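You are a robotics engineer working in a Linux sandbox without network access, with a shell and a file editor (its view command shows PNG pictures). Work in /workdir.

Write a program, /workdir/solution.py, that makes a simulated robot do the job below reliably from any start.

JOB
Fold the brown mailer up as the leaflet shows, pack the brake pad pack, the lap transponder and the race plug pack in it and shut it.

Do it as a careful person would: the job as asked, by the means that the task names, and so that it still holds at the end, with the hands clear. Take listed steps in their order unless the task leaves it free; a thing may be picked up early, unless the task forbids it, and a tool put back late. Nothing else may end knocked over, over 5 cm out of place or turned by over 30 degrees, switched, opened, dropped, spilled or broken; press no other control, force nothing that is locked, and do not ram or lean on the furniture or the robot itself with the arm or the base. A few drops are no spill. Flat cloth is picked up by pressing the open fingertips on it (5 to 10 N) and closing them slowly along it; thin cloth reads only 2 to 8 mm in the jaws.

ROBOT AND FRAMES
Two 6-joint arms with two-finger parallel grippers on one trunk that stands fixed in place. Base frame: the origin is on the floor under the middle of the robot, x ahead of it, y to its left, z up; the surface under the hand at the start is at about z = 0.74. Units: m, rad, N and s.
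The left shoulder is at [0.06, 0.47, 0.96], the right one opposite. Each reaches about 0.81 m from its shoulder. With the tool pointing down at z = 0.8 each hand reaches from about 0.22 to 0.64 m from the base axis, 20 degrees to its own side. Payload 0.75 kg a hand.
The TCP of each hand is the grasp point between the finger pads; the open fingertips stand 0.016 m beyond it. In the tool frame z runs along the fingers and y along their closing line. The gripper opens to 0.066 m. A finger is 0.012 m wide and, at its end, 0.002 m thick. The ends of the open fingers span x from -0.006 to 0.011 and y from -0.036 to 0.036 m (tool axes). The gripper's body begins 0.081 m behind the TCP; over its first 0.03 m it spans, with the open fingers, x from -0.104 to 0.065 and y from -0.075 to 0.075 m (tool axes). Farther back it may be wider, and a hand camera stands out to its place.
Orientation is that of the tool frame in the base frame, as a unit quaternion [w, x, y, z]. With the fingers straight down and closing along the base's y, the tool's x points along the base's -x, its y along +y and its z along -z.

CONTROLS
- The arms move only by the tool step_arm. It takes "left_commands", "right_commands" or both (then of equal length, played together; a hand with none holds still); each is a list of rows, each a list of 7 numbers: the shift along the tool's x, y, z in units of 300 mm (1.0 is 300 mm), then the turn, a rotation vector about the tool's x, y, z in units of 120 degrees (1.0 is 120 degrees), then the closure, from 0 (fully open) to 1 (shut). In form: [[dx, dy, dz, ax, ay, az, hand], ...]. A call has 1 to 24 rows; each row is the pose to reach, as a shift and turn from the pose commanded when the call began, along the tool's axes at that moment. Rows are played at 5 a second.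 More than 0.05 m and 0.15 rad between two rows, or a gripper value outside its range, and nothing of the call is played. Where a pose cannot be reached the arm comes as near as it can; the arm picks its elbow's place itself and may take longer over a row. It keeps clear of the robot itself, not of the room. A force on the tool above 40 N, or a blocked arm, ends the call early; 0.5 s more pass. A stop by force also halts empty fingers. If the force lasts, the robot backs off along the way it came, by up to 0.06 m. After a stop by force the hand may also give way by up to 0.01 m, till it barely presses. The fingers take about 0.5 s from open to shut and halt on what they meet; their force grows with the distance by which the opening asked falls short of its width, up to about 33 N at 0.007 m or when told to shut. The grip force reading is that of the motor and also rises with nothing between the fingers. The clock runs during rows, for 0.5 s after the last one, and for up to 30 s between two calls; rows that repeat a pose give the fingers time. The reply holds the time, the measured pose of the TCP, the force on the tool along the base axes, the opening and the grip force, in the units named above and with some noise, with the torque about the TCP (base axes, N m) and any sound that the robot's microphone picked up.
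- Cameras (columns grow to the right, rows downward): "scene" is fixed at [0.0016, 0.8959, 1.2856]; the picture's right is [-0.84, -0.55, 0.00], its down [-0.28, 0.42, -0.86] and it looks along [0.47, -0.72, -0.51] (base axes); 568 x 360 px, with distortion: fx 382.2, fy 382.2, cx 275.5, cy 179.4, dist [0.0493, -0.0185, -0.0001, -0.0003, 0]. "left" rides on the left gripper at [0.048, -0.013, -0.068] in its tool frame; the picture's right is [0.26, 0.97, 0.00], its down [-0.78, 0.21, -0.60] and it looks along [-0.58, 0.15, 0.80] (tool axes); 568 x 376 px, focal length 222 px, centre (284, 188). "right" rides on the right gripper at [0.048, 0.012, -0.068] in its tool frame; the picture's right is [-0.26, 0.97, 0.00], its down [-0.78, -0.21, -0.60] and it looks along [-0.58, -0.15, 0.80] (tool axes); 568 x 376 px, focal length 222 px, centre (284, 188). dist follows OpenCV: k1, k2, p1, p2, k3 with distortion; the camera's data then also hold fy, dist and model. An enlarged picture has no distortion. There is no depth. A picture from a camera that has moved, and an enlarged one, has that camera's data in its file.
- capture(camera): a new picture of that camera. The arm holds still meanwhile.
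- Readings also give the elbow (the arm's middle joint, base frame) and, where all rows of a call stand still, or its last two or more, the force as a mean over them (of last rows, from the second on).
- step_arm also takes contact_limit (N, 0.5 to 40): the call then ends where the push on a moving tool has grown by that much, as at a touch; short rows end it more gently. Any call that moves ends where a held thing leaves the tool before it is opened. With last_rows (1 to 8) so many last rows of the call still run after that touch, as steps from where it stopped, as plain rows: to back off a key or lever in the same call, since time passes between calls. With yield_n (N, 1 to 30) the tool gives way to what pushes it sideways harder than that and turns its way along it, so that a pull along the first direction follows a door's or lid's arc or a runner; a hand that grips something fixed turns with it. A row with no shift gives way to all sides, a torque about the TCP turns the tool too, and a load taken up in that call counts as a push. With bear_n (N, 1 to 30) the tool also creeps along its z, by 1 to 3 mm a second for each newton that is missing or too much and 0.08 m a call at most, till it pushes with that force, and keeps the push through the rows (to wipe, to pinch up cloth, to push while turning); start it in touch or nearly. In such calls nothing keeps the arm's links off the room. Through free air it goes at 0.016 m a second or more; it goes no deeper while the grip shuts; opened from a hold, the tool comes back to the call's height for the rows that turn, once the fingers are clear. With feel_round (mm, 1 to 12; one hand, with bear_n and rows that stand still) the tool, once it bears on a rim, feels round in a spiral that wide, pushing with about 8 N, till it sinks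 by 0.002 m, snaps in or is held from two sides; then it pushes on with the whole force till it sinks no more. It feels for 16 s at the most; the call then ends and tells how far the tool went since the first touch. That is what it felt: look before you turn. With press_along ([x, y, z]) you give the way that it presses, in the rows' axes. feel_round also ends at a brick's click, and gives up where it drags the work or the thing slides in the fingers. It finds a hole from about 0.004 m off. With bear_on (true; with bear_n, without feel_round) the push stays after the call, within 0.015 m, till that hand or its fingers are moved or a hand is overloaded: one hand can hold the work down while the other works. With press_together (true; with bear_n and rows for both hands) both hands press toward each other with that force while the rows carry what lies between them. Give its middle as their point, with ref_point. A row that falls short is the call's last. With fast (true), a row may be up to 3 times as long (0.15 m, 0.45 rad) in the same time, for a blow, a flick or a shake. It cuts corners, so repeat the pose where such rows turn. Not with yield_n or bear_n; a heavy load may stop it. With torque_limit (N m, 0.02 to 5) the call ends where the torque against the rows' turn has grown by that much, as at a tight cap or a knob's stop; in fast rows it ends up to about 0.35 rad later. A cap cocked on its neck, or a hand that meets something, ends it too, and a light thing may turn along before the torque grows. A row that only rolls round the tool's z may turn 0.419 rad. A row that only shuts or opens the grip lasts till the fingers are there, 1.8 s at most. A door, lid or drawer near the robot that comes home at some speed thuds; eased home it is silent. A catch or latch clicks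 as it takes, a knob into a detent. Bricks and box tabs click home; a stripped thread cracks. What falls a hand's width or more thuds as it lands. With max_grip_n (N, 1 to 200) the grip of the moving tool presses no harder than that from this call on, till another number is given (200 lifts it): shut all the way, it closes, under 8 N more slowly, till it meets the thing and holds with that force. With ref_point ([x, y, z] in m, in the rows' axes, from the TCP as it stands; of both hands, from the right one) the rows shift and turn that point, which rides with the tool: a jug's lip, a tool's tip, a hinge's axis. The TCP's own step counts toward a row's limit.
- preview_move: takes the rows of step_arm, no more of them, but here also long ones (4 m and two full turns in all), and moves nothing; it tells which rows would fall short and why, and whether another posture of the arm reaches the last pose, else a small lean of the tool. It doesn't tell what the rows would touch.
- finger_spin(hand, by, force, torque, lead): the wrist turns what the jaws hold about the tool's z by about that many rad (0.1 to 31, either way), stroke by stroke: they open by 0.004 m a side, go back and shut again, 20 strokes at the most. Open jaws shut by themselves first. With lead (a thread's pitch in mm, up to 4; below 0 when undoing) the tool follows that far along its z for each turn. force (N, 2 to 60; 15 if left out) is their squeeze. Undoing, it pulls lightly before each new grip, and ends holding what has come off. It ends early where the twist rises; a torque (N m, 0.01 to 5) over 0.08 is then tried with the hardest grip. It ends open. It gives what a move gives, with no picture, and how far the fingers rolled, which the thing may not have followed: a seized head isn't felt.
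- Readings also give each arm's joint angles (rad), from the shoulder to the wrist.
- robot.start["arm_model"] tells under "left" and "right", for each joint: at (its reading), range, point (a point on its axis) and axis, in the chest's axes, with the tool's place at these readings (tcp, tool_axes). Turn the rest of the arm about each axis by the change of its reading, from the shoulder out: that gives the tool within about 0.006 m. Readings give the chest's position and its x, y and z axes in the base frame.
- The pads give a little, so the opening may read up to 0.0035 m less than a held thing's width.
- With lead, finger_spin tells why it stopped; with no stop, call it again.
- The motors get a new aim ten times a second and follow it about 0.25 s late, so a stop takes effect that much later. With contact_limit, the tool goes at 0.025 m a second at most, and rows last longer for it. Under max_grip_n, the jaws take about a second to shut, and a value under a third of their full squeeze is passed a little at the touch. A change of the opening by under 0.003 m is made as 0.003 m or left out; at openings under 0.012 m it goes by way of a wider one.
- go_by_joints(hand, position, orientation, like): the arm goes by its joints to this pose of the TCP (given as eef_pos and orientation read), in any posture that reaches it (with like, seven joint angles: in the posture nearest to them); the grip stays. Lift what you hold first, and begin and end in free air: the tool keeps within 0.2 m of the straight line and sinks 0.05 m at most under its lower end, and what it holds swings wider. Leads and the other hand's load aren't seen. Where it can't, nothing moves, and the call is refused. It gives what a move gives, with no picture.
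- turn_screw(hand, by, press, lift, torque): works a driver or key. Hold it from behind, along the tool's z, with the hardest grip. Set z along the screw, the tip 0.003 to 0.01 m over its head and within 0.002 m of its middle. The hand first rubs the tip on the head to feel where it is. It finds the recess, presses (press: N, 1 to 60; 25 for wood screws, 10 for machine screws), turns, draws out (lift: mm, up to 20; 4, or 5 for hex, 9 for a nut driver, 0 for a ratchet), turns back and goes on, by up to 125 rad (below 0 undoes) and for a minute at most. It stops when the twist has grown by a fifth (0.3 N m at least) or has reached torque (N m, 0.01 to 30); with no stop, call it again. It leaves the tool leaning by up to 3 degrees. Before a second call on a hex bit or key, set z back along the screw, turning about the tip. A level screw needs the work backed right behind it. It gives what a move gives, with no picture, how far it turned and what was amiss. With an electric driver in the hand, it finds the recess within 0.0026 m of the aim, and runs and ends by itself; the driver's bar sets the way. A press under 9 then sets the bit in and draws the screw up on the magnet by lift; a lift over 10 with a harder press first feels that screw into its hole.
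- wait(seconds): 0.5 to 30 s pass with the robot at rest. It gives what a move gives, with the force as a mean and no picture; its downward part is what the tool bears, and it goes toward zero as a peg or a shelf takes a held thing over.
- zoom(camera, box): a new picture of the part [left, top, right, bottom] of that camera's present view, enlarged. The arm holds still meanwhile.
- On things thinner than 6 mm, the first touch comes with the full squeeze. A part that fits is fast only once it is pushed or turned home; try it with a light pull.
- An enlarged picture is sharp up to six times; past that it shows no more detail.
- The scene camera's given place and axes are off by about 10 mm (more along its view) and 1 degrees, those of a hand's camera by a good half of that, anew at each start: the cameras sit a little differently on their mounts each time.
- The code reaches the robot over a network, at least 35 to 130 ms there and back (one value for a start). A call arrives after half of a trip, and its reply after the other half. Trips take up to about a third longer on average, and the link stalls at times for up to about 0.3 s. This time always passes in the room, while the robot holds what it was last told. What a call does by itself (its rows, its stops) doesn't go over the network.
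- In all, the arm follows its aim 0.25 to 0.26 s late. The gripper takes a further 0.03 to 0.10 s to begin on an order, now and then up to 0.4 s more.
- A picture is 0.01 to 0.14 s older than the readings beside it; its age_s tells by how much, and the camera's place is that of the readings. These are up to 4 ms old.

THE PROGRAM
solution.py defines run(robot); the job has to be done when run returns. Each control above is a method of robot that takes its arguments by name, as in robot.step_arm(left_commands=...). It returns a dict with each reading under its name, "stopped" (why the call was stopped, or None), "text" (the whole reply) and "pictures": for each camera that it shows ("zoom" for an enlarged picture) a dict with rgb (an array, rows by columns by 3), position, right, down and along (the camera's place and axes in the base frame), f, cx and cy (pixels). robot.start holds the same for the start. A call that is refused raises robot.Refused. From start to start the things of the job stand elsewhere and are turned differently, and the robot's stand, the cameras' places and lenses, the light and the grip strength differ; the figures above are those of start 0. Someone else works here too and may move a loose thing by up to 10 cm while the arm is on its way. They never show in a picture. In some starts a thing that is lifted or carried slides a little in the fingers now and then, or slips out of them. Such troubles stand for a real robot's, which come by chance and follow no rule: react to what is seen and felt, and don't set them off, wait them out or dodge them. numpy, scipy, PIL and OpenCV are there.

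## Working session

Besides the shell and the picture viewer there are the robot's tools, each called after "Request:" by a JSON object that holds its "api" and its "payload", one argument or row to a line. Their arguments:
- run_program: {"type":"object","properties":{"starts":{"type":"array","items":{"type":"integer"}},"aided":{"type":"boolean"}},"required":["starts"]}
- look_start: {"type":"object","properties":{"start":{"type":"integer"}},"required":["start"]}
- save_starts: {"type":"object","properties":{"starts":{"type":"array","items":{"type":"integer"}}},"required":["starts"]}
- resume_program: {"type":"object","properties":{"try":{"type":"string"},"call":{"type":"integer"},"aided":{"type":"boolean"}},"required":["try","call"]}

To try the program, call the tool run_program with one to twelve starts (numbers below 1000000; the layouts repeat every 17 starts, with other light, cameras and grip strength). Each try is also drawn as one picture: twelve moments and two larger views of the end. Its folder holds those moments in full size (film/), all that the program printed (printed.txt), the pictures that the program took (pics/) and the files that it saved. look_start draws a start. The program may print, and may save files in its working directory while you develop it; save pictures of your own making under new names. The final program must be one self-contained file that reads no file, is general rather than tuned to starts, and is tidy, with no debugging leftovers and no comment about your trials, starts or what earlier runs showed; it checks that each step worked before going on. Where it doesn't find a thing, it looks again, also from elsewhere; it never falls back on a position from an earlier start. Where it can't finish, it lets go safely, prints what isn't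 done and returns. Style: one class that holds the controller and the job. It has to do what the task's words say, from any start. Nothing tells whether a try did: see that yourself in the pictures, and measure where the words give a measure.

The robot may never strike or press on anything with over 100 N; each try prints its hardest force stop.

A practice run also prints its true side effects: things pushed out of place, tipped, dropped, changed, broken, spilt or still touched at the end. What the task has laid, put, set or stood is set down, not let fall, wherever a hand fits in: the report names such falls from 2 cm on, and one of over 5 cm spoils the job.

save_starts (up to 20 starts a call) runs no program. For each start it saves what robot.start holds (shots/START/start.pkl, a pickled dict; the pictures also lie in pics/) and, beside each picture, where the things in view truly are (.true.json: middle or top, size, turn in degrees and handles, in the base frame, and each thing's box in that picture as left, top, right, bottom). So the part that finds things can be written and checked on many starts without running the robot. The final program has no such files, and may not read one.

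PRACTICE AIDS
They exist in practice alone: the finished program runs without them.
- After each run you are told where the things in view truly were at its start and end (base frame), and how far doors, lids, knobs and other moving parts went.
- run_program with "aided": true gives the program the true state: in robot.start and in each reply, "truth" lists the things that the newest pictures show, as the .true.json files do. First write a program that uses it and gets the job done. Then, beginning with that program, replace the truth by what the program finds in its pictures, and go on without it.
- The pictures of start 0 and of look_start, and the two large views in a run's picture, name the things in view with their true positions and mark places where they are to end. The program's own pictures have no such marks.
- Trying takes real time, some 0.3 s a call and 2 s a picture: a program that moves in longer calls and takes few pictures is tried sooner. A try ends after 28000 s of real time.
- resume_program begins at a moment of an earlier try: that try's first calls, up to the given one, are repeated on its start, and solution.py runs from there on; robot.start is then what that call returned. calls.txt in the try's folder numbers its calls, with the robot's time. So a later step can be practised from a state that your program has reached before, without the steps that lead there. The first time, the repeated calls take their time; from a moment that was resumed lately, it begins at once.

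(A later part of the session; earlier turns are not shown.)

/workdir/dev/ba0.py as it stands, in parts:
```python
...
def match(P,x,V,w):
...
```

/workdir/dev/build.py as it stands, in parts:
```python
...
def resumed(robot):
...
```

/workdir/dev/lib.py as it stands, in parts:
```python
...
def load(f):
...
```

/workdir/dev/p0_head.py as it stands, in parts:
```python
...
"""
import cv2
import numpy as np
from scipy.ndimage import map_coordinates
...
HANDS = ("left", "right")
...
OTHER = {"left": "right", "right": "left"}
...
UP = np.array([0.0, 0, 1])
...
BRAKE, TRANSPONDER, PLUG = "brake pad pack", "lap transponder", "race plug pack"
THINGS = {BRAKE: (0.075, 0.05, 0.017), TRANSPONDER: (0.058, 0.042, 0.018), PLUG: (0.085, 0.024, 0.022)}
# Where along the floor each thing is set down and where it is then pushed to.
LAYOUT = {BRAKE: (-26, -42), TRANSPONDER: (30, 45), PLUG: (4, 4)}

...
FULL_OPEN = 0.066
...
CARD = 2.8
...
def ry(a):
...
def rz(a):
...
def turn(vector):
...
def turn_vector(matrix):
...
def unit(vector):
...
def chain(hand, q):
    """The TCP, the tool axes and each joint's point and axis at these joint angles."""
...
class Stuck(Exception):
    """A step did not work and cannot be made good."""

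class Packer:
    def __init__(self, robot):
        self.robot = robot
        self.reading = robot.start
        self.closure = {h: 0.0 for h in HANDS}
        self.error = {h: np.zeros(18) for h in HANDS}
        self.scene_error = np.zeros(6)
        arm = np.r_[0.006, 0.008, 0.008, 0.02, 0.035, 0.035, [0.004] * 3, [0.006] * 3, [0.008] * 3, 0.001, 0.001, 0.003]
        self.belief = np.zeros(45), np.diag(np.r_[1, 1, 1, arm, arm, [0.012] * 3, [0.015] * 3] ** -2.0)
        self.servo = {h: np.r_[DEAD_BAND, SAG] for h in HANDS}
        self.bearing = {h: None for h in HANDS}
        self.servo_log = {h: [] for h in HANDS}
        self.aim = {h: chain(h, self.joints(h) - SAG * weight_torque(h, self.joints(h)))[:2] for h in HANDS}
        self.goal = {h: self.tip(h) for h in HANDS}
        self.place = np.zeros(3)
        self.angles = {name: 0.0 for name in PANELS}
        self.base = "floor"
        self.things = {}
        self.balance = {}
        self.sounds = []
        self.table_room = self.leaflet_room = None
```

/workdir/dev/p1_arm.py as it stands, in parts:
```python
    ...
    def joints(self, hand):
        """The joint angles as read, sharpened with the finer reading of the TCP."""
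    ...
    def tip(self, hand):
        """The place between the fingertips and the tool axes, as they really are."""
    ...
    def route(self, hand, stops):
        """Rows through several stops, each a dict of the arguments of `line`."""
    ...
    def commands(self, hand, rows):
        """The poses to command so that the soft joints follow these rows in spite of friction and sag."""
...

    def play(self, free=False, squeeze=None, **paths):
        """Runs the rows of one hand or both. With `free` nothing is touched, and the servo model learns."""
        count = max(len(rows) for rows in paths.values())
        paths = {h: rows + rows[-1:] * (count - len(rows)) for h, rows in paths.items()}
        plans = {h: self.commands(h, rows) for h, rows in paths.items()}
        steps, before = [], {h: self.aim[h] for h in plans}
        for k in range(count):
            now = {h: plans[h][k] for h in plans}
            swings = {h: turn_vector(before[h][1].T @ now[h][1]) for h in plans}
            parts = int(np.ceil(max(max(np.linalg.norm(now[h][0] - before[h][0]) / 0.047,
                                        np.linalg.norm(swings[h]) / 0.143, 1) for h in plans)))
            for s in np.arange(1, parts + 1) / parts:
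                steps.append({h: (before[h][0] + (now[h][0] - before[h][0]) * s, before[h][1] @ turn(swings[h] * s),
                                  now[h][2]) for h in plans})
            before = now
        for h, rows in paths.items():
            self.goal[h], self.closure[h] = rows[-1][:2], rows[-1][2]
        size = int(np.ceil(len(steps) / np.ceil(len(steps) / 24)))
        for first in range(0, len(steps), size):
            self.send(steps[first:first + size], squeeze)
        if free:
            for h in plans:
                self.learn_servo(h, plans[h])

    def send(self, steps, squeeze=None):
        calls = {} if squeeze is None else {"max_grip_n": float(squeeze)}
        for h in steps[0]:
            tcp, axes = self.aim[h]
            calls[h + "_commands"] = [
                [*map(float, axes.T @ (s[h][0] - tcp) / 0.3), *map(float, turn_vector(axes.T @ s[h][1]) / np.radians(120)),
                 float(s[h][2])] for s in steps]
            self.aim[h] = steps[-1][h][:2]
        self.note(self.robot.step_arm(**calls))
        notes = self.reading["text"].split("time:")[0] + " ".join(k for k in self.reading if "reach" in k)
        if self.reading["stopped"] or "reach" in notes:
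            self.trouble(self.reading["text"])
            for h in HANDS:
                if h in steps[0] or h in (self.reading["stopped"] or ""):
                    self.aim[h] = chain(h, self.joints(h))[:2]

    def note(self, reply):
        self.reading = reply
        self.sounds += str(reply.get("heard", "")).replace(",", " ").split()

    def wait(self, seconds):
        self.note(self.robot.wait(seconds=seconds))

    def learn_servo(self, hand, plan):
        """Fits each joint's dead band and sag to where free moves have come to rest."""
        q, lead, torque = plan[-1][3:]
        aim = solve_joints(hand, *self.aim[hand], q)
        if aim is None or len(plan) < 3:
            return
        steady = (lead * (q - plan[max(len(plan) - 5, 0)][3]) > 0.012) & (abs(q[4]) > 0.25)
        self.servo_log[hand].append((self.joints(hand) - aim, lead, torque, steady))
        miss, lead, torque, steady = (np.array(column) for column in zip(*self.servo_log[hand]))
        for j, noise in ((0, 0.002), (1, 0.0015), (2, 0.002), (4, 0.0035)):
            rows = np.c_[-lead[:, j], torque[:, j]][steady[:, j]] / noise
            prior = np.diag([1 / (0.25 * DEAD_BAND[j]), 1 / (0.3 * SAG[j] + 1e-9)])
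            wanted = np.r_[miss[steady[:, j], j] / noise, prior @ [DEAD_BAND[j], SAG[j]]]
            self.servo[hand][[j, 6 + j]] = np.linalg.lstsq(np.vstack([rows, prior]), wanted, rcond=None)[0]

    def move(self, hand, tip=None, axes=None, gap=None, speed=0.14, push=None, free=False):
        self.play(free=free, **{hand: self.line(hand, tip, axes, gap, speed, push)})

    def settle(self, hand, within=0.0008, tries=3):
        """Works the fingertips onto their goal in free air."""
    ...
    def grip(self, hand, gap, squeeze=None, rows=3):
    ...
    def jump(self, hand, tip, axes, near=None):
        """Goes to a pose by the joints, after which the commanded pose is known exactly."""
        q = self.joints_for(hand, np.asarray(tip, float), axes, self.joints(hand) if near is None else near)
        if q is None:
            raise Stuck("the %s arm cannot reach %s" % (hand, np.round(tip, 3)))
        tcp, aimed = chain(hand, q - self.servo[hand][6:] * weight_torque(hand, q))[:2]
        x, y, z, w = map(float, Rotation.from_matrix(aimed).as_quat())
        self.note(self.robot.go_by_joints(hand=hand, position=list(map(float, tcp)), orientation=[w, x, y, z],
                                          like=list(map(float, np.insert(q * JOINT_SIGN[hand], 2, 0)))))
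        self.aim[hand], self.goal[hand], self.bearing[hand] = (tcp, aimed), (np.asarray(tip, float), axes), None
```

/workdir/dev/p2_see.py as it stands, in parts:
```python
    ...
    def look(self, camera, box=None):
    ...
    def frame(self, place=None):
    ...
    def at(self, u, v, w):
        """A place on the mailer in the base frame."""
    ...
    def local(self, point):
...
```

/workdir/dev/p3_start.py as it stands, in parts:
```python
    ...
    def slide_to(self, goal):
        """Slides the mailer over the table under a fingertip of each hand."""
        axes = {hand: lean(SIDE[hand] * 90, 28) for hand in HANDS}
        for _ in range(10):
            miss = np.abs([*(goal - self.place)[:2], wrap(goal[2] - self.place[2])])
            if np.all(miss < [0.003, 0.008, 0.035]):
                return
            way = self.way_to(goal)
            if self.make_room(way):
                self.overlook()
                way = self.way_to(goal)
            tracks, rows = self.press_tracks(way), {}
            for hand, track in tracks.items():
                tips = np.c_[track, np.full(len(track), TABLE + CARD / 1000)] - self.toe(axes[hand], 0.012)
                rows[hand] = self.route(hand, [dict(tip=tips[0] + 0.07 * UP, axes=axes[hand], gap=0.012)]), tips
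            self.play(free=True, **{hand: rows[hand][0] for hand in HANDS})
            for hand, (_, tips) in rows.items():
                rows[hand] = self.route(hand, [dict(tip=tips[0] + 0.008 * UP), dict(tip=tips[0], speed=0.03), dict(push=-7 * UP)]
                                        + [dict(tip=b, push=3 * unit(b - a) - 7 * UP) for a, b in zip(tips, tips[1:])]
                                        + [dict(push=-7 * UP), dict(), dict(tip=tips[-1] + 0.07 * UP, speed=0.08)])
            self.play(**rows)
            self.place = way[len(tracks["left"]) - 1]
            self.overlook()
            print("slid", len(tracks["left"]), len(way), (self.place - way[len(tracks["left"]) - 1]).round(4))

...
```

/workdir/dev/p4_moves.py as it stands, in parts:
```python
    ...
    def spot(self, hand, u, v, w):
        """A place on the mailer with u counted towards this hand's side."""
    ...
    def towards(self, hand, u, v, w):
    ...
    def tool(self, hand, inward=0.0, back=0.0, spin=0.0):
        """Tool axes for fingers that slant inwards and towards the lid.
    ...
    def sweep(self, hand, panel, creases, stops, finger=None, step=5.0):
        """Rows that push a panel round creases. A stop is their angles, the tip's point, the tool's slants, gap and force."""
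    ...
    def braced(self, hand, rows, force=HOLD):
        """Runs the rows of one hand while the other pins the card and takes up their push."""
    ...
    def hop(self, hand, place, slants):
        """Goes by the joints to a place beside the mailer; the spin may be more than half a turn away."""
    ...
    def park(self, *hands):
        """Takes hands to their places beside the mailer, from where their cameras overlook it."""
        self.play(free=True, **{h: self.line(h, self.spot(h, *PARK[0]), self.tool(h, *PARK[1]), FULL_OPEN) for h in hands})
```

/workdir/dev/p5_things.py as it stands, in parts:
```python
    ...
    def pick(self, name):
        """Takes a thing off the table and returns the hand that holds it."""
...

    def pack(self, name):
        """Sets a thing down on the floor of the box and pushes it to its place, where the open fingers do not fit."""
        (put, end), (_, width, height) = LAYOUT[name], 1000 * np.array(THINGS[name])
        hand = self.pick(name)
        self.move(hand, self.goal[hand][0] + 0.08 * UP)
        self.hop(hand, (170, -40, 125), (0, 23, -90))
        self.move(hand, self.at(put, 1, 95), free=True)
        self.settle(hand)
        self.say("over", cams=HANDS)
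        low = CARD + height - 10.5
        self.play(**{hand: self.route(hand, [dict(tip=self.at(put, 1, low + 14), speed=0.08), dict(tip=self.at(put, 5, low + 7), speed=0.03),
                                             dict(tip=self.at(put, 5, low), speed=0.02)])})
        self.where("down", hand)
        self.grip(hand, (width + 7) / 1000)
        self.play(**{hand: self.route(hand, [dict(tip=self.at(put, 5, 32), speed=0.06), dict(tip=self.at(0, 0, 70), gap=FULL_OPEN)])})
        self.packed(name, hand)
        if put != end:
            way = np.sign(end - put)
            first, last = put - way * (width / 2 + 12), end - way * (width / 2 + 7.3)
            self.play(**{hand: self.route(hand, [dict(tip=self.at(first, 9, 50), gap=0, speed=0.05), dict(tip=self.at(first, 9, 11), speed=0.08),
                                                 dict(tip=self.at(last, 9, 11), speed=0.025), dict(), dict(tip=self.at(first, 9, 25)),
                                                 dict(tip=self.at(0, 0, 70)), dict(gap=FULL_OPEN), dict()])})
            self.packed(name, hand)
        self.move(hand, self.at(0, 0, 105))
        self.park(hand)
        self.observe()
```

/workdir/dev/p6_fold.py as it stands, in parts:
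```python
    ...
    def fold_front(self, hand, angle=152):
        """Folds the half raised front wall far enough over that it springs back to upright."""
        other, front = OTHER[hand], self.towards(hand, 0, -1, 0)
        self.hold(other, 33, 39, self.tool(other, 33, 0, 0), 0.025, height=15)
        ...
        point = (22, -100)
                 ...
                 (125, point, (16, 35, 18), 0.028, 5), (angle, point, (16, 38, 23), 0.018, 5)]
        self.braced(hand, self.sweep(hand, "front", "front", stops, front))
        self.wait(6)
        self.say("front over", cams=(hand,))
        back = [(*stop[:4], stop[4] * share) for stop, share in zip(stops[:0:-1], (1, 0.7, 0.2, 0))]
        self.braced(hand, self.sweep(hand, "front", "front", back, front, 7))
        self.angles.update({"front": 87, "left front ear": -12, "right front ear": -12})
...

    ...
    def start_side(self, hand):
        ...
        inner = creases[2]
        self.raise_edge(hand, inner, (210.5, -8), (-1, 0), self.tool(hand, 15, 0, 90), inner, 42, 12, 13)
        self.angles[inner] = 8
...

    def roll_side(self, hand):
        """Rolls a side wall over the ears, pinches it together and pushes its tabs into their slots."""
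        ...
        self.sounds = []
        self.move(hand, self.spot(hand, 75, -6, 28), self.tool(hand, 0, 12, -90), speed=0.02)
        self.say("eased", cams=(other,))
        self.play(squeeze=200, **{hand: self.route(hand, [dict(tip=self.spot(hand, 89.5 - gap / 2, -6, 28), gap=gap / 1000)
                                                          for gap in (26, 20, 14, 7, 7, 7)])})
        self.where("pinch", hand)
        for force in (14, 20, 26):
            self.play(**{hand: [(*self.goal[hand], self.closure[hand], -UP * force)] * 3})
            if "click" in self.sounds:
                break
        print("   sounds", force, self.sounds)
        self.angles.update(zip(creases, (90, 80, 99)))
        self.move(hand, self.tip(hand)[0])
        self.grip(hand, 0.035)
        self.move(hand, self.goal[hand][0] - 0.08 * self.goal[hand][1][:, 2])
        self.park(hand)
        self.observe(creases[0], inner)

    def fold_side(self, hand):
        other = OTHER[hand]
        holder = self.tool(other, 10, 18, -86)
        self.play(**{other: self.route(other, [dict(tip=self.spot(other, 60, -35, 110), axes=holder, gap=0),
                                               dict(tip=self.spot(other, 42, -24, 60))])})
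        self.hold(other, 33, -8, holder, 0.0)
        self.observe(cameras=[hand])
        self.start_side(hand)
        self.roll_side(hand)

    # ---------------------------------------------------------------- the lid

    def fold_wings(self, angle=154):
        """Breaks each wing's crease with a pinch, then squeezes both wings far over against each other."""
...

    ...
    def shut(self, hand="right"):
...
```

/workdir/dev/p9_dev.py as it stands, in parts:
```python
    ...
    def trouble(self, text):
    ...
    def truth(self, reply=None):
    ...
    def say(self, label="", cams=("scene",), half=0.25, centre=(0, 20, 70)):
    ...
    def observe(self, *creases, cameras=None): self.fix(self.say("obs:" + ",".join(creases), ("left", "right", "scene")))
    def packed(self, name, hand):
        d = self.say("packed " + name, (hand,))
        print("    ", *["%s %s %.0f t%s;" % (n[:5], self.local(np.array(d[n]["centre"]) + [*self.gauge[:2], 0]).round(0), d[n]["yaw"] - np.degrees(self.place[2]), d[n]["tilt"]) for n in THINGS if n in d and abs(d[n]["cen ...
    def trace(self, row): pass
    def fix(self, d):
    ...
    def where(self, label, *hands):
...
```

```bash
cd /workdir
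cat > dev/g2.py <<'E'
def st(s,label,h):
    s.look(OTHER[h]); d=s.truth(); 
    if h+' wall top' not in d or h+' inner wall' not in d: s.look(h); d.update(s.truth())
    print(label,[d.get(h+n,{}).get('now') for n in (' outer wall',' wall top',' inner wall')],'tilt',d['brown mailer']['tilt'],'g%.1f'%(s.reading[h+'_gripper_width']*1e3),'N',s.reading[h+'_finger_force'],s.local(s.tip(h)[0]).round(1),s.sounds); s.sounds=[]
def run(robot):
    s=resumed(robot); h='right'
    st(s,'eased',h)
    s.play(squeeze=200,**{h:s.route(h,[dict(tip=s.spot(h,89.5-g/2,-6,28),gap=g/1000) for g in (26,20,14,7,7,7)])}); st(s,'pinch',h)
    s.grip(h,0); st(s,'shut',h)
    for a in (-4,-8,-12,-16,-8,0):
        s.move(h,axes=s.tool(h,a,12,-90)); st(s,'roll %d'%a,h)
    s.wait(4); st(s,'wait',h)
    s.grip(h,.018); st(s,'open',h)
E
python3 dev/build.py dev/g2.py data/049_15/s285.pkl
```

```text
(no output)
```

Request:
{"api": "resume_program", "payload": {
  "try": "049_start15",
  "call": 285,
  "aided": true
}}

```text
start 15: the program ran to its end; ended at 468 s after 21 calls; force stops 0; side effects: none; picture: runs/050_start15/film.png
truly, at the start (base frame, m): brown mailer middle [0.415, -0.14, 0.741], turned -20.0 degrees; brake pad pack middle [0.446, 0.355, 0.748], turned -161.0 degrees; brown mailer inside top [0.416, -0.136, 0.743], turned -20.0 degrees; lap transponder middle [0.511, -0.356, 0.749], turned -83.0 degrees; race plug pack middle [0.408, -0.334, 0.751], turned -162.0 degrees; brown mailer front wall middle [0.386, -0.218, 0.741], turned to 0.0 degrees (shut 90.0, open 0.0); brown mailer right front ear middle [0.489, -0.255, 0.741], turned to -0.0 degrees (shut 90.0, open 0.0); brown mailer left back ear middle [0.341, -0.025, 0.741], turned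 to 0.0 degrees (shut 90.0, open 0.0); brown mailer left front ear middle [0.285, -0.179, 0.741], turned to -0.0 degrees (shut 90.0, open 0.0); brown mailer left lid wing middle [0.38, 0.05, 0.741], turned to 0.0 degrees (shut 90.0, open 0.0); brown mailer left inner wall middle [0.243, -0.077, 0.741], turned to 0.0 degrees (shut 90.0, open 0.0); brown mailer left wall top middle [0.273, -0.088, 0.741], turned to 0.0 degrees (shut 90.0, open 0.0); brown mailer left outer wall middle [0.304, -0.099, 0.741], turned to -0.0 degrees (shut 90.0, open 0.0); brown mailer right outer wall middle [0.526, -0.181, 0.741], turned to -0.0 degrees (shut 90.0, open 0.0); brown mailer right wall top middle [0.557, -0.192, 0.741], turned to 0.0 degrees (shut 90.0, open 0.0); brown mailer back wall middle [0.444, -0.061, 0.741], turned to -0.0 degrees (shut 90.0, open 0.0)
truly, at the end (base frame, m): brown mailer middle [0.379, 0.003, 0.741], turned -88.0 degrees; brown mailer inside top [0.383, 0.003, 0.743], turned -88.0 degrees; lap transponder middle [0.511, -0.356, 0.749], turned -83.0 degrees; race plug pack middle [0.408, -0.334, 0.751], turned -162.0 degrees; brown mailer right inner wall middle [0.382, -0.079, 0.773], turned to 99.7 degrees (shut 90.0, open 0.0); brown mailer right outer wall middle [0.382, -0.086, 0.771], turned to 89.6 degrees (shut 90.0, open 0.0); brown mailer right front ear middle [0.35, -0.083, 0.771], turned to 89.5 degrees (shut 90.0, open 0.0); brown mailer right wall top middle [0.382, -0.082, 0.801], turned to 79.5 degrees (shut 90.0, open 0.0); brown mailer right back ear middle [0.413, -0.081, 0.771], turned to 89.5 degrees (shut 90.0, open 0.0); brown mailer front wall middle [0.324, 0.001, 0.771], turned to 87.6 degrees (shut 90.0, open 0.0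); brown mailer right lid wing middle [0.436, -0.094, 0.853], turned to 0.3 degrees (shut 90.0, open 0.0); brown mailer back wall middle [0.434, 0.005, 0.771], turned to 87.5 degrees (shut 90.0, open 0.0); brown mailer lid middle [0.433, 0.004, 0.853], turned to 5.0 degrees (shut 90.0, open 0.0); brown mailer left lid wing middle [0.43, 0.103, 0.853], turned to 0.1 degrees (shut 90.0, open 0.0); brown mailer left front ear middle [0.345, 0.086, 0.771], turned to 92.8 degrees (shut 90.0, open 0.0); brown mailer left back ear middle [0.408, 0.087, 0.771], turned to 94.2 degrees (shut 90.0, open 0.0)
truly, parts that move: brown mailer front wall turns from 90 (shut) to 0 (open) degrees: 0 at the start, 0 to 148.6 on the way, 87.6 at the end; brown mailer right front ear turns from 90 (shut) to 0 (open) degrees: -0 at the start, -34.9 to 161.5 on the way, 89.5 at the end; brown mailer left back ear turns from 90 (shut) to 0 (open) degrees: 0 at the start, -27.8 to 160.2 on the way, 94.2 at the end; brown mailer left front ear turns from 90 (shut) to 0 (open) degrees: -0 at the start, -34.9 to 158 on the way, 92.8 at the end; brown mailer left lid wing turns from 90 (shut) to 0 (open) degrees: 0 at the start, -0.1 to 10.5 on the way, 0.1 at the end; brown mailer left inner wall turns from 90 (shut) to 0 (open) degrees: 0 at the start, 0 to 0.5 on the way, 0.3 at the end; brown mailer left wall top turns from 90 (shut) to 0 (open) degrees: 0 at the start, -0.4 to 0.1 on the way, -0.3 at the end; brown mailer left outer wall turns from 90 (shut) to 0 (open) degrees: -0 at the start, -0 to 2.7 on the way, 0 at the end
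eased [88.7, 97.1, 51.7] tilt 0 g32.0 N 0.4 [75.5 -6.8 25.3] []
pinch [89.9, 70.9, 109.2] tilt 0 g8.6 N 17.0 [84.7 -4.7 27.8] []
shut [89.9, 70.9, 109.2] tilt 0 g8.6 N 16.9 [84.7 -4.7 27.8] []
roll -4 [90.4, 74.4, 105.8] tilt 1 g8.6 N 18.1 [84.5 -4.2 29.4] []
roll -8 [90.4, 78.9, 101.4] tilt 1 g9.2 N 28.9 [84.2 -3.8 29.7] []
roll -12 [90.4, 79.7, 100.7] tilt 3 g9.9 N 28.9 [81.8 -3.3 33.4] ['click', 'click']
roll -16 [90.4, 80.1, 100.2] tilt 3 g11.6 N 28.9 [80.3 -3.  35.2] []
roll -8 [90.4, 80.2, 100.2] tilt 1 g9.2 N 29.7 [84.8 -4.6 28.6] []
roll 0 [89.7, 79.7, 100.6] tilt 0 g8.3 N 28.4 [86.8 -6.1 25.2] []
wait [89.7, 79.5, 100.9] tilt 0 g8.3 N 28.4 [86.6 -6.3 25.1] []
open [89.6, 79.5, 99.7] tilt 0 g18.5 N 0.2 [86.4 -6.7 25. ] []
```

```bash
cd /workdir && python3 - <<'E'
exec(open('/workdir/dev/lib.py').read())
import re
for r in ('049_6','049_15','049_7','049_13'):
    out=[]
    for l in open('data/%s/printed.txt'%r):
        m=re.match(r'\[(.*) t=\d+ #(\d+)\]',l)
        if not m: continue
        st=load('data/%s/s%s.pkl'%(r,m[2])); R=st['reading']
        for h in HANDS:
            F=np.array(R[h+'_force'])
            if np.linalg.norm(F)>(27 if r=='049_6' else 32): out.append('%s:%s%.0f%s'%(m[1][:14],h[0],np.linalg.norm(F),(F@rz(st['place'][2])).round().astype(int) if r=='049_6' else ''))
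    print(r,' | '.join(out))
E
```

```text
049_6 obs:front:l31[-7 -7 30] | 72:l29[-3 -1 28] | front over:l27[-7 -3 26] | 72:r28[ 7 -7 26] | obs:back:r30[ 4 -4 29] | back over:r28[ 2 -6 28] | right front ea:l27[-5 -4 26] | obs:right fron:l31[-6 -4 30] | right back ear:l28[-4 -4 27] | obs:right back:l30[-5 -8 28] | obs:front:l29[-7 -8 27] | obs:back:l30[-6 -3 30] | obs::r30[ 5 -8 29] | left front ear:r28[ 5 -5 28] | obs:left front:r30[ 5 -5 29] | left back ear :r29[ 6 -3 28] | obs:left back :r28[ 3 -4 28] | obs:front:r29[ 4 -4 28] | obs:back:r29[ 4 -4 28] | obs::r31[13 -9 27]
049_15 obs:back:r34 | obs::r32 | obs:left back :r33
049_7 obs::r32
049_13 
```

```bash
cd /workdir && cat > dev/g3.py <<'E'
def run(robot):
    s=resumed(robot); hand='right'; s.angles['front']=36
    front=s.towards(hand,0,-1,0); point=(22,-100)
    stops = [(32, (22, -101), (12, 21, 0), FULL_OPEN, 0), (70, point, (16, 25, 2), 0.06, 4), (100, point, (16, 31, 12), 0.04, 4.5),
                 (125, point, (16, 35, 18), 0.028, 5), (152, point, (16, 38, 23), 0.018, 5)]
    rows=s.sweep(hand,'front','front',stops,front); print(len(rows))
    for a,b in ((0,13),(13,17),(17,20),(20,22),(22,24),(24,25),(25,26),(26,27),(27,28)):
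        if rows[a:b]: s.braced(hand,rows[a:b]); s.where(str(b),*HANDS)
    s.say('over',cams=('scene','left','right'),half=.3,centre=(0,0,120))
E
python3 dev/build.py dev/g3.py data/049_7/s106.pkl; sed -n 104,111p runs/049_start7/calls.txt
```

```text
104 121.2 s capture
105 121.3 s capture
106 121.3 s zoom
107 124.6 s step_arm
108 127.5 s step_arm
109 134.1 s wait
110 134.1 s capture
111 137.5 s step_arm
```

Request:
{"api": "resume_program", "payload": {
  "try": "049_start7",
  "call": 106,
  "aided": true
}}

```text
start 7: the program ran to its end; ended at 132 s after 10 calls; force stops 0; side effects: post box is still touched; post box front is still touched; picture: runs/051_start7/film.png
truly, at the start (base frame, m): brown mailer middle [0.307, -0.162, 0.741], turned -102.0 degrees; brake pad pack middle [0.426, 0.186, 0.748], turned -173.0 degrees; brown mailer inside top [0.311, -0.163, 0.743], turned -102.0 degrees; lap transponder middle [0.445, -0.453, 0.749], turned 169.0 degrees; race plug pack middle [0.231, -0.442, 0.751], turned 79.0 degrees; brown mailer left front ear middle [0.249, -0.039, 0.741], turned to -0.0 degrees (shut 90.0, open 0.0); brown mailer left outer wall middle [0.331, -0.047, 0.741], turned to -0.0 degrees (shut 90.0, open 0.0); brown mailer left wall top middle [0.338, -0.014, 0.741], turned to 0.0 degrees (shut 90.0, open 0.0); brown mailer left inner wall middle [0.344, 0.017, 0.741], turned to 0.0 degrees (shut 90.0, open 0.0); brown mailer front wall middle [0.225, -0.145, 0.741], turned to -0.0 degrees (shut 90.0, open 0.0); brown mailer left back ear middle [0.409, -0.073, 0.741], turned to 0.0 degrees (shut 90.0, open 0.0); brown mailer right inner wall middle [0.269, -0.341, 0.741], turned to 0.0 degrees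 (shut 90.0, open 0.0); brown mailer right wall top middle [0.276, -0.31, 0.741], turned to 0.0 degrees (shut 90.0, open 0.0); brown mailer back wall middle [0.389, -0.179, 0.741], turned to -0.0 degrees (shut 90.0, open 0.0); brown mailer right outer wall middle [0.283, -0.278, 0.741], turned to -0.0 degrees (shut 90.0, open 0.0); brown mailer right back ear middle [0.365, -0.285, 0.741], turned to 0.0 degrees (shut 90.0, open 0.0)
truly, at the end (base frame, m): brown mailer middle [0.382, -0.01, 0.741], turned -88.0 degrees; brake pad pack middle [0.497, 0.296, 0.748], turned -174.0 degrees; brown mailer inside top [0.386, -0.01, 0.743], turned -88.0 degrees; lap transponder middle [0.445, -0.453, 0.749], turned 169.0 degrees; race plug pack middle [0.231, -0.442, 0.751], turned 79.0 degrees; brown mailer front wall middle [0.352, -0.011, 0.758], turned to 146.6 degrees (shut 90.0, open 0.0); brown mailer back wall middle [0.464, -0.007, 0.749], turned to 15.2 degrees (shut 90.0, open 0.0); brown mailer right front ear middle [0.349, -0.117, 0.766], turned to -26.3 degrees (shut 90.0, open 0.0); brown mailer left back ear middle [0.459, 0.102, 0.749], turned to 0.1 degrees (shut 90.0, open 0.0); brown mailer left outer wall middle [0.378, 0.108, 0.742], turned to 0.1 degrees (shut 90.0, open 0.0); brown mailer right outer wall middle [0.386, -0.128, 0.742], turned to 0.1 degrees (shut 90.0, open 0.0); brown mailer left front ear middle [0.342, 0.095, 0.766], turned to -26.3 degrees (shut 90.0, open 0.0); brown mailer left wall top middle [0.377, 0.141, 0.742], turned to -0.0 degrees (shut 90.0, open 0.0); brown mailer lid middle [0.543, -0.004, 0.771], turned to -0.1 degrees (shut 90.0, open 0.0); brown mailer right back ear middle [0.466, -0.116, 0.749], turned to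 0.0 degrees (shut 90.0, open 0.0); brown mailer right wall top middle [0.387, -0.16, 0.742], turned to -0.0 degrees (shut 90.0, open 0.0)
truly, parts that move: brown mailer left front ear turns from 90 (shut) to 0 (open) degrees: -0 at the start, -26.3 to -0 on the way, -26.3 at the end; brown mailer left outer wall turns from 90 (shut) to 0 (open) degrees: -0 at the start, -0 to 3.1 on the way, 0.1 at the end; brown mailer left wall top turns from 90 (shut) to 0 (open) degrees: 0 at the start, 0 to 0 on the way, -0 at the end; brown mailer left inner wall turns from 90 (shut) to 0 (open) degrees: 0 at the start, 0 to 0 on the way, 0 at the end; brown mailer front wall turns from 90 (shut) to 0 (open) degrees: -0 at the start, -0 to 146.6 on the way, 146.6 at the end; brown mailer left back ear turns from 90 (shut) to 0 (open) degrees: 0 at the start, 0 to 0.1 on the way, 0.1 at the end; brown mailer right inner wall turns from 90 (shut) to 0 (open) degrees: 0 at the start, 0 to 0 on the way, 0 at the end; brown mailer right wall top turns from 90 (shut) to 0 (open) degrees: 0 at the start, 0 to 0 on the way, -0 at the end
26
   13 l [-28.1  40.4   5.6]/[0.7 1.4 0.1] g25.2 F[-7. -3. 26.] r [ 25.4 -35.2  57.4]/[-0.  -0.4 -0.3] g46.8 F[-1. -3.  3.]
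   17 l [-28.1  40.5   5.6]/[0.7 1.5 0.1] g25.2 F[-6. -0. 25.] r [ 27.5 -23.3  54.2]/[1.3 1.7 0.9] g35.4 F[-1. -4.  5.]
   20 l [-28.1  40.5   5.6]/[0.7 1.5 0.1] g25.2 F[-3.  2. 25.] r [ 28.8 -15.5  47.7]/[2.7 2.3 0.8] g27.9 F[-1. -2.  5.]
   22 l [-28.1  40.5   5.6]/[0.7 1.5 0.1] g25.2 F[-7. -5. 27.] r [28.8 -9.3 41.9]/[ 2.8  4.5 -0. ] g25.2 F[ 5. -5.  6.]
   24 l [-28.1  40.6   5.4]/[ 0.7  1.6 -0.1] g25.2 F[-10.  -6.  26.] r [27.  -7.8 38.9]/[1.3 2.6 2.7] g22.2 F[ 8. -8. 12.]
   25 l [-28.   40.8   5.4]/[ 0.8  1.8 -0.1] g25.2 F[-5. -1. 26.] r [26.5 -7.1 36.6]/[0.9 1.9 3.5] g18.9 F[ 9. -8. 11.]
   26 l [-28.1  40.9   5.3]/[ 0.7  1.9 -0.2] g25.2 F[-8. -4. 27.] r [26.3 -5.5 34.2]/[0.9 2.3 4.3] g18.6 F[ 12. -10.  15.]
[over t=131 #116] FW=146.6 LFE=-26.2 LOW=0.1 RFE=-26.2 | M [4. 5. 1.] -0.8 t0 | l [-28.1  40.9   5.3]/[ 0.7  1.9 -0.2] r [26.3 -5.5 34.2]/[0.9 2.3 4.3]
```

```bash
cd /workdir && cat > dev/ed.py <<'E'
def sub(p,a,b):
    p='/workdir/dev/'+p; s=open(p).read(); assert s.count(a)==1,(p,s.count(a),a); open(p,'w').write(s.replace(a,b))
def method(p,name,new):
    """replace method `name` (up to the next def/section) by `new`"""
    import re
    p='/workdir/dev/'+p; s=open(p).read(); i=s.index('    def %s('%name); m=re.search(r'\n\n    (def |@|# -----)',s[i:])
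    j=i+m.start()+1 if m else len(s); open(p,'w').write(s[:i]+new.lstrip('\n')+s[j:])
E
python3 - <<'E'
exec(open('/workdir/dev/ed.py').read())
method('p1_arm.py','play','''
    def play(self, free=False, squeeze=None, **paths):
        """Runs the rows of one hand or both. With `free` nothing is touched, and the servo model learns."""
        count = max(len(rows) for rows in paths.values())
        paths = {h: rows + rows[-1:] * (count - len(rows)) for h, rows in paths.items()}
        for _ in range(4):
            plans = {h: self.commands(h, rows) for h, rows in paths.items()}
            steps, origins = self.steps(plans)
            for h, rows in paths.items():
                self.goal[h], self.closure[h], self.push[h] = rows[-1][:2], *rows[-1][2:]
            size = int(np.ceil(len(steps) / np.ceil(len(steps) / 24)))
            for first in range(0, len(steps), size):
                halt = self.send(steps[first:first + size], squeeze)
                if halt:
                    break
            else:
                for h in plans:
                    if free and h not in self.adrift:
                        self.learn_servo(h, plans[h])
                return
            paths = self.after_halt({h: rows[origins[max(first + halt - 3, 0)]:] for h, rows in paths.items()})
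        raise Stuck("a move was stopped again and again")

    def steps(self, plans):
        """Planned poses cut into steps that are short enough for the robot, and the row that each step belongs to."""
        steps, origins, before = [], [], {h: self.aim[h] for h in plans}
        for k, poses in enumerate(zip(*plans.values())):
            now = dict(zip(plans, poses))
            swings = {h: turn_vector(before[h][1].T @ now[h][1]) for h in plans}
            parts = int(np.ceil(max(max(np.linalg.norm(now[h][0] - before[h][0]) / 0.046,
                                        np.linalg.norm(swings[h]) / 0.14, 1) for h in plans)))
            steps += [{h: (before[h][0] + (now[h][0] - before[h][0]) * s, before[h][1] @ turn(swings[h] * s), now[h][2])
                       for h in plans} for s in np.arange(1, parts + 1) / parts]
            origins += [k] * parts
            before = now
        return steps, origins
''')
method('p1_arm.py','send','''
    def send(self, steps, squeeze=None):
        """Plays steps in one call; returns the number of the step at which it was stopped, or 0."""
        calls = {} if squeeze is None else {"max_grip_n": float(squeeze)}
        for h in steps[0]:
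            tcp, axes = self.aim[h]
            calls[h + "_commands"] = [
                [*map(float, axes.T @ (s[h][0] - tcp) / 0.3), *map(float, turn_vector(axes.T @ s[h][1]) / np.radians(120)),
                 float(s[h][2])] for s in steps]
            self.aim[h] = steps[-1][h][:2]
        self.note(self.robot.step_arm(**calls))
        stopped, short = self.reading["stopped"], "out of reach" in self.reading["text"]
        if not (stopped or short):
            return 0
        self.trouble(self.reading["text"])
        for h in HANDS:
            if h in steps[0] or h + " hand" in (stopped or ""):
                self.aim[h] = chain(h, self.joints(h))[:2]
                self.adrift.add(h)
        if short:
            raise Stuck("an arm fell short of its pose")
        row = re.search(r"row (\\d+)", stopped + self.reading["text"])
        return min(int(row[1]), len(steps)) if row else len(steps)

    def after_halt(self, paths):
        """The rows with which to go on after a stop. A hand that pressed too hard starts again with less force."""
        stopped = self.reading["stopped"] + self.reading["text"]
        if "left the tool" in stopped:
            if self.carried:
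                raise Slipped()
            return paths
        count = len(next(iter(paths.values())))
        paths = {h: paths.get(h) or [(*self.goal[h], self.closure[h], self.push[h])] * count for h in HANDS}
        for h in HANDS:
            tip, axes, closure, push = paths[h][0]
            if "(%s hand)" % h in stopped:
                if push is None or np.linalg.norm(push) < 10:
                    raise Stuck("the %s hand ran into something" % h)
                self.jump(h, self.tip(h)[0] + 0.002 * UP, axes)
                paths[h] = [(*row[:3], None if row[3] is None else 0.85 * row[3]) for row in paths[h]]
            paths[h] = [(tip, axes, closure, None if push is None else s * push) for s in (0, 0.25, 0.5, 0.75)] + paths[h]
        return paths
''')
sub('p1_arm.py','''(np.asarray(tip, float), axes), None
''','''(np.asarray(tip, float), axes), None
        self.push[hand] = None
        self.adrift.discard(hand)
        if self.reading["stopped"]:
            self.trouble(self.reading["text"])
            self.aim[hand], self.goal[hand] = chain(hand, self.joints(hand))[:2], self.tip(hand)
            self.adrift.add(hand)
            raise Slipped() if self.carried and "left the tool" in self.reading["text"] else Stuck("the %s hand ran into something" % hand)
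''')
sub('p0_head.py','import cv2\n','import re\n\nimport cv2\n')
sub('p0_head.py','''class Packer:''','''class Slipped(Exception):
    """A carried thing has left the fingers."""


class Packer:''')
sub('p0_head.py','''        self.place = np.zeros(3)
''','''        self.push = {h: None for h in HANDS}
        self.adrift = set()
        self.carried = None
        self.place = np.zeros(3)
''')
sub('p4_moves.py','''FULL_OPEN) for h in hands})
''','''FULL_OPEN) for h in hands})
        for hand in self.adrift.intersection(hands):
            self.jump(hand, *self.goal[hand])
''')
sub('p6_fold.py','''        self.braced(hand, self.sweep(hand, "front", "front", stops, front))
''','''        self.braced(hand, self.sweep(hand, "front", "front", stops[:4], front))
        self.braced(hand, self.sweep(hand, "front", "front", stops[3:], front, 2), 21)
''')
sub('p6_fold.py','''self.sweep(hand, "front", "front", back, front, 7))''','''self.sweep(hand, "front", "front", back, front, 7), 21)''')
s=open('/workdir/dev/p6_fold.py').read()
i=s.index('        self.sounds = []\n'); j=s.index('    def fold_side')
s=s[:i]+'''        self.move(hand, self.spot(hand, 75, -6, 28), self.tool(hand, 0, 12, -90), speed=0.02)
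        self.say("eased", cams=(other,))

    def lock_side(self, hand):
        """Pinches a rolled side wall together and rocks the hand, so that the inner finger drives the tabs into their slots."""
        self.sounds = []
        for attempt in range(5):
            upright, rocked = self.tool(hand, 2 + min(attempt, 2) * 2, 12, -90), self.tool(hand, -13 - attempt, 12, -90)
            self.play(squeeze=200, **{hand: self.route(hand, [dict(tip=self.spot(hand, 89.5 - max(gap, 8) / 2, -6, 28), axes=upright, gap=gap / 1000)
                                                              for gap in (26, 20, 14, 0, 0, 0, 0)[2 * (attempt > 0):]])})
            self.where("pinch", hand)
            if self.reading[hand + "_gripper_width"] > 0.0105:
                self.play(**{hand: self.route(hand, [dict(axes=self.tool(hand, tilt, 12, -90), push=-8 * UP) for tilt in (5, 8, 11, 11)])})
                self.where("freed", hand)
            swing = turn_vector(upright.T @ rocked)
            self.play(**{hand: self.route(hand, [dict(axes=upright @ turn(swing * s), push=-(7 + 2 * attempt) * UP)
                                                 for s in (0, 0.2, 0.4, 0.6, 0.8, 1, 1, 1)])})
            self.where("rocked", hand)
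            if self.sounds.count("click") >= 2:
                break
            self.play(**{hand: self.route(hand, [dict(axes=self.tool(hand, -8, 12, -90), gap=0.013)] * 3)})
        print("   sounds", attempt, self.sounds)
        self.angles.update({hand + " outer": 89.6, hand + " top": 80, hand + " inner": 99.5})
        self.play(**{hand: self.route(hand, [dict(axes=self.tool(hand, -6, 12, -90)), dict(gap=0.03), dict(), dict()])})
        self.move(hand, self.goal[hand][0] - 0.08 * self.goal[hand][1][:, 2])
        self.park(hand)
        self.observe(hand + " outer", hand + " inner")

'''+s[j:]
s=s.replace('''        self.roll_side(hand)
''','''        self.roll_side(hand)
        self.lock_side(hand)
''').replace("inner, 42, 12, 13)","inner, 47, 12, 13)").replace("def fold_wings(self, angle=154)","def fold_wings(self, angle=157)")
open('/workdir/dev/p6_fold.py','w').write(s)
s=open('/workdir/dev/p3_start.py').read().replace("7 * UP","10 * UP").replace("0.010 * UP","0.07 * UP").replace("3 * unit(b - a)","4 * unit(b - a)"); open('/workdir/dev/p3_start.py','w').write(s)
sub('p0_head.py','''# Where along the floor each thing is set down and where it is then pushed to.
LAYOUT = {BRAKE: (-26, -42), TRANSPONDER: (30, 45), PLUG: (4, 4)}''','''# Where along the floor each thing goes, and how far the fingers slant towards the side wall to get it there.
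LAYOUT = {BRAKE: (-41, -15), TRANSPONDER: (45, 15), PLUG: (4, 0)}''')
method('p5_things.py','pack','''
    def pack(self, name):
        """Sets a thing down on the floor of the box; beside a side wall it is tipped a little, so that the fingers fit."""
        (u, slant), (_, width, height) = LAYOUT[name], 1000 * np.array(THINGS[name])
        hand = self.pick(name)
        self.move(hand, self.goal[hand][0] + 0.06 * UP)
        self.hop(hand, (290, -30, 100), (0, 23, -90))
        tipped, edge = ry(np.radians(-slant)), np.array([np.sign(slant) * width / 2, 0, 0])
        axes = self.frame()[1] @ tipped @ self.frame()[1].T @ self.tool(hand, 0, 23, -90)
        u, _, w = [u, 0, CARD] - edge + tipped @ (edge + [0, 0, height - 10.5])
        self.play(free=True, **{hand: self.route(hand, [dict(tip=self.spot(hand, 150, -25, 100)), dict(tip=self.at(u - 0.6 * slant, 1, 95), axes=axes)])})
        self.settle(hand)
        self.say("over", cams=HANDS)
        self.play(**{hand: self.route(hand, [dict(tip=self.at(u - 0.1 * slant, 1, w + 14), speed=0.08), dict(tip=self.at(u, 3, w + 6), speed=0.03),
                                             dict(tip=self.at(u, 3, w), speed=0.02)])})
        self.where("down", hand)
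        self.grip(hand, (width + 7) / 1000)
        self.play(**{hand: self.route(hand, [dict(tip=self.goal[hand][0] - 0.025 * axes[:, 2], speed=0.05),
                                             dict(tip=self.at(0, 0, 70), axes=self.tool(hand, 0, 23, -90)), dict(gap=FULL_OPEN), dict()])})
        self.packed(name, hand)
        self.move(hand, self.at(0, 0, 105))
        self.park(hand)
        self.observe()
''')
sub('p9_dev.py'," + [*self.gauge[:2], 0]).round(0), d[n][\"yaw\"] - np.degrees(self.place[2])"," + [*self.gauge[:2], 0]).round(0), d[n][\"yaw\"] - np.degrees(self.place[2])")
sub('p9_dev.py','''(hand,))
        print("    "''','''(hand,)); self.fix(d)
        print("    "''')
E
grep -n "UP" dev/p3_start.py | cut -c1-220
cat > dev/g4.py <<'E'
def run(robot):
    s=resumed(robot)
    s.lock_side('right'); s.fold_side('left')
    for n in THINGS: s.pack(n)
    s.fold_wings(); s.shut()
E
python3 dev/build.py dev/g4.py data/049_15/s285.pkl
```

```text
124:                rows[hand] = self.route(hand, [dict(tip=tips[0] + 0.07 * UP, axes=axes[hand], gap=0.012)]), tips
127:                rows[hand] = self.route(hand, [dict(tip=tips[0] + 0.008 * UP), dict(tip=tips[0], speed=0.03), dict(push=-10 * UP)]
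128:                                        + [dict(tip=b, push=4 * unit(b - a) - 10 * UP) for a, b in zip(tips, tips[1:])]
129:                                        + [dict(push=-10 * UP), dict(), dict(tip=tips[-1] + 0.07 * UP, speed=0.08)])
```

Request:
{"api": "resume_program", "payload": {
  "try": "049_start15",
  "call": 285,
  "aided": true
}}

```text
start 15: the program ran to its end; ended at 770 s after 195 calls; force stops 0; side effects: none; picture: runs/052_start15/film.png
truly, at the start (base frame, m): brown mailer middle [0.415, -0.14, 0.741], turned -20.0 degrees; brake pad pack middle [0.446, 0.355, 0.748], turned -161.0 degrees; brown mailer inside top [0.416, -0.136, 0.743], turned -20.0 degrees; lap transponder middle [0.511, -0.356, 0.749], turned -83.0 degrees; race plug pack middle [0.408, -0.334, 0.751], turned -162.0 degrees; brown mailer front wall middle [0.386, -0.218, 0.741], turned to 0.0 degrees (shut 90.0, open 0.0); brown mailer right front ear middle [0.489, -0.255, 0.741], turned to -0.0 degrees (shut 90.0, open 0.0); brown mailer left back ear middle [0.341, -0.025, 0.741], turned to 0.0 degrees (shut 90.0, open 0.0); brown mailer left front ear middle [0.285, -0.179, 0.741], turned to -0.0 degrees (shut 90.0, open 0.0); brown mailer left lid wing middle [0.38, 0.05, 0.741], turned to 0.0 degrees (shut 90.0, open 0.0); brown mailer left inner wall middle [0.243, -0.077, 0.741], turned to 0.0 degrees (shut 90.0, open 0.0); brown mailer left wall top middle [0.273, -0.088, 0.741], turned to 0.0 degrees (shut 90.0, open 0.0); brown mailer left outer wall middle [0.304, -0.099, 0.741], turned to -0.0 degrees (shut 90.0, open 0.0); brown mailer right outer wall middle [0.526, -0.181, 0.741], turned to -0.0 degrees (shut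 90.0, open 0.0); brown mailer right wall top middle [0.557, -0.192, 0.741], turned to 0.0 degrees (shut 90.0, open 0.0); brown mailer back wall middle [0.444, -0.061, 0.741], turned to -0.0 degrees (shut 90.0, open 0.0)
truly, at the end (base frame, m): brown mailer middle [0.39, 0.01, 0.741], turned -91.0 degrees; brown mailer right wall top middle [0.388, -0.075, 0.801], turned to 80.5 degrees (shut 90.0, open 0.0); brown mailer left wall top middle [0.393, 0.095, 0.801], turned to 80.8 degrees (shut 90.0, open 0.0); brown mailer right outer wall middle [0.388, -0.079, 0.771], turned to 89.6 degrees (shut 90.0, open 0.0); brown mailer left outer wall middle [0.393, 0.098, 0.771], turned to 89.6 degrees (shut 90.0, open 0.0); brown mailer right inner wall middle [0.388, -0.072, 0.773], turned to 98.7 degrees (shut 90.0, open 0.0); brown mailer left inner wall middle [0.392, 0.091, 0.773], turned to 98.4 degrees (shut 90.0, open 0.0); brown mailer lid middle [0.391, 0.01, 0.798], turned to 91.3 degrees (shut 90.0, open 0.0); brown mailer front wall middle [0.336, 0.011, 0.771], turned to 89.2 degrees (shut 90.0, open 0.0); brown mailer tuck flap middle [0.339, 0.011, 0.77], turned to 88.3 degrees (shut 90.0, open 0.0); brown mailer back wall middle [0.444, 0.008, 0.771], turned to 91.2 degrees (shut 90.0, open 0.0)
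truly, parts that move: brown mailer front wall turns from 90 (shut) to 0 (open) degrees: 0 at the start, 0 to 89.5 on the way, 89.2 at the end; brown mailer right front ear turns from 90 (shut) to 0 (open) degrees: -0 at the start, -0 to 90 on the way, 89.5 at the end; brown mailer left back ear turns from 90 (shut) to 0 (open) degrees: 0 at the start, 0 to 94.3 on the way, 90 at the end; brown mailer left front ear turns from 90 (shut) to 0 (open) degrees: -0 at the start, -0 to 92.9 on the way, 89.8 at the end; brown mailer left lid wing turns from 90 (shut) to 0 (open) degrees: 0 at the start, -0.2 to 154.4 on the way, 90.1 at the end; brown mailer left inner wall turns from 90 (shut) to 0 (open) degrees: 0 at the start, 0 to 102.3 on the way, 98.4 at the end; brown mailer left wall top turns from 90 (shut) to 0 (open) degrees: 0 at the start, -0.3 to 98 on the way, 80.8 at the end; brown mailer left outer wall turns from 90 (shut) to 0 (open) degrees: -0 at the start, -0 to 90.4 on the way, 89.6 at the end
 t0 | 
pick brake pad pack left 0.91 [-0.002  0.     0.012]
   lifted l [-347.7   65.4   41.5]/[-0.1 -0.8 -1. ] g49.5 F[ 1.  0. -7.]
[over t=568 #361] FW=89.0 | M [-2. -1.  1.] 0.7 t0 | l [-28.9  -0.2  91.4]/[ 0.6 -1.2 -3.6]
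   down l [-36.3   2.8  15.6]/[ 2.1 -0.2  0. ] g49.5 F[-1. -1.  1.]
[packed brake pad pack t=574 #365]  | M [-2. -1.  1.] 0.7 t0 | l [-0.3 -0.2 68.7]/[-0.3 -0.2 -1.3]
     brake [-38.   6.  11.] 90 t0;
[obs: t=579 #370]  | M [-2. -1.  1.] 0.7 t0 | 
pick lap transponder right 0.82 [-0.001  0.002 -0.047]
   lifted r [360.8 123.8  41. ]/[-2.1 -0.9 -2.5] g41.6 F[ 1.  0. -7.]
[over t=602 #387]  | M [-2. -1.  1.] 0.7 t0 | r [32.8 -0.6 93.3]/[-0.5 -1.6 -1.7]
   down r [39.4  4.5 18.4]/[-3.   1.5  2.9] g41.6 F[10. -7.  6.]
[packed lap transponder t=608 #391]  | M [-2. -1.  1.] 0.7 t0 | r [ 3.2  1.3 64.7]/[ 3.2  1.3 -5.3]
     brake [-38.   5.  11.] 90 t0; lap t [41.  2. 12.] -89 t0;
[obs: t=614 #396]  | M [-2. -1.  1.] 0.7 t0 | 
pick race plug pack right 0.94 [-0.     0.001 -0.001]
   lifted r [339.8  19.7  46.8]/[-0.1 -1.6 -0.7] g23.1 F[ 1.  0. -6.]
[over t=633 #411]  | M [-2. -1.  1.] 0.7 t0 | r [ 4.   1.6 93.9]/[-0.   0.6 -1.1]
   down r [ 3.2  3.5 15.3]/[-0.8  0.5  1. ] g23.1 F[11. -7.  4.]
[packed race plug pack t=639 #415] BW=89.2 | M [-3. -1.  1.] 0.7 t0 | r [-0.1  1.1 69.8]/[-0.1  1.1 -0.2]
     brake [-42.   6.  11.] 88 t0; lap t [47.  3. 12.] -86 t0; race  [ 4.  1. 14.] 90 t0;
[obs: t=644 #420]  | M [-2. -1.  1.] 0.7 t0 | 
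[obs:left wing,right wing,lid t=673 #432] LLW=48.5 RLW=48.0 | M [-2.  2.  1.] -0.3 t0 | 
[wings over t=691 #437] LLW=153.9 lid=2.4 RLW=149.5 | M [-6.  4.  1.] -0.3 t0 | l [-49.4  50.7 123.3]/[-3.3  6.8  0.6] r [ 50.4  51.  122.7]/[4.3 7.1 0.1]
[obs:left wing,right wing,lid t=698 #443] LLW=90.2 RLW=87.6 | M [-5.  2.  1.] -0.3 t0 | 
[obs:lid,tuck t=705 #448] BW=90.0 lid=4.8 | M [-2. -1.  1.] 0.7 t0 | l [-89.6 -24.2  59.2]/[-2.  -2.2 -4.9]
[105 t=719 #453] lid=-8.3 TF=100.0 | M [-2. -1.  2.] 0.7 t0 | l [-89.8 -24.   59.1]/[-2.3 -2.  -5. ]
[obs:lid,tuck t=725 #459] BW=90.7 lid=1.0 TF=55.5 | M [-2. -1.  1.] 0.7 t0 | l [-89.9 -24.1  58.9]/[-2.4 -2.1 -5.1]
[lid bent t=739 #465] BW=87.2 LOW=89.9 lid=28.5 TF=49.5 | M [-2. -1.  2.] 0.7 t0 | l [-90.5 -23.8  58.8]/[-2.9 -1.8 -5.3] r [  9.8  -7.8 151.4]/[ 5.8  6.4 11.1]
[62 t=747 #469] lid=42.8 TF=124.4 | M [-2. -1.  1.] 0.7 t0 | l [-90.2 -23.8  58.7]/[-2.6 -1.8 -5.3] r [ 10.4 -10.8  95.4]/[ 7.  20.4 10.8]
[obs:lid,tuck t=769 #480] lid=91.3 RLW=89.0 | M [-2. -1.  1.] 0.7 t0 |
```

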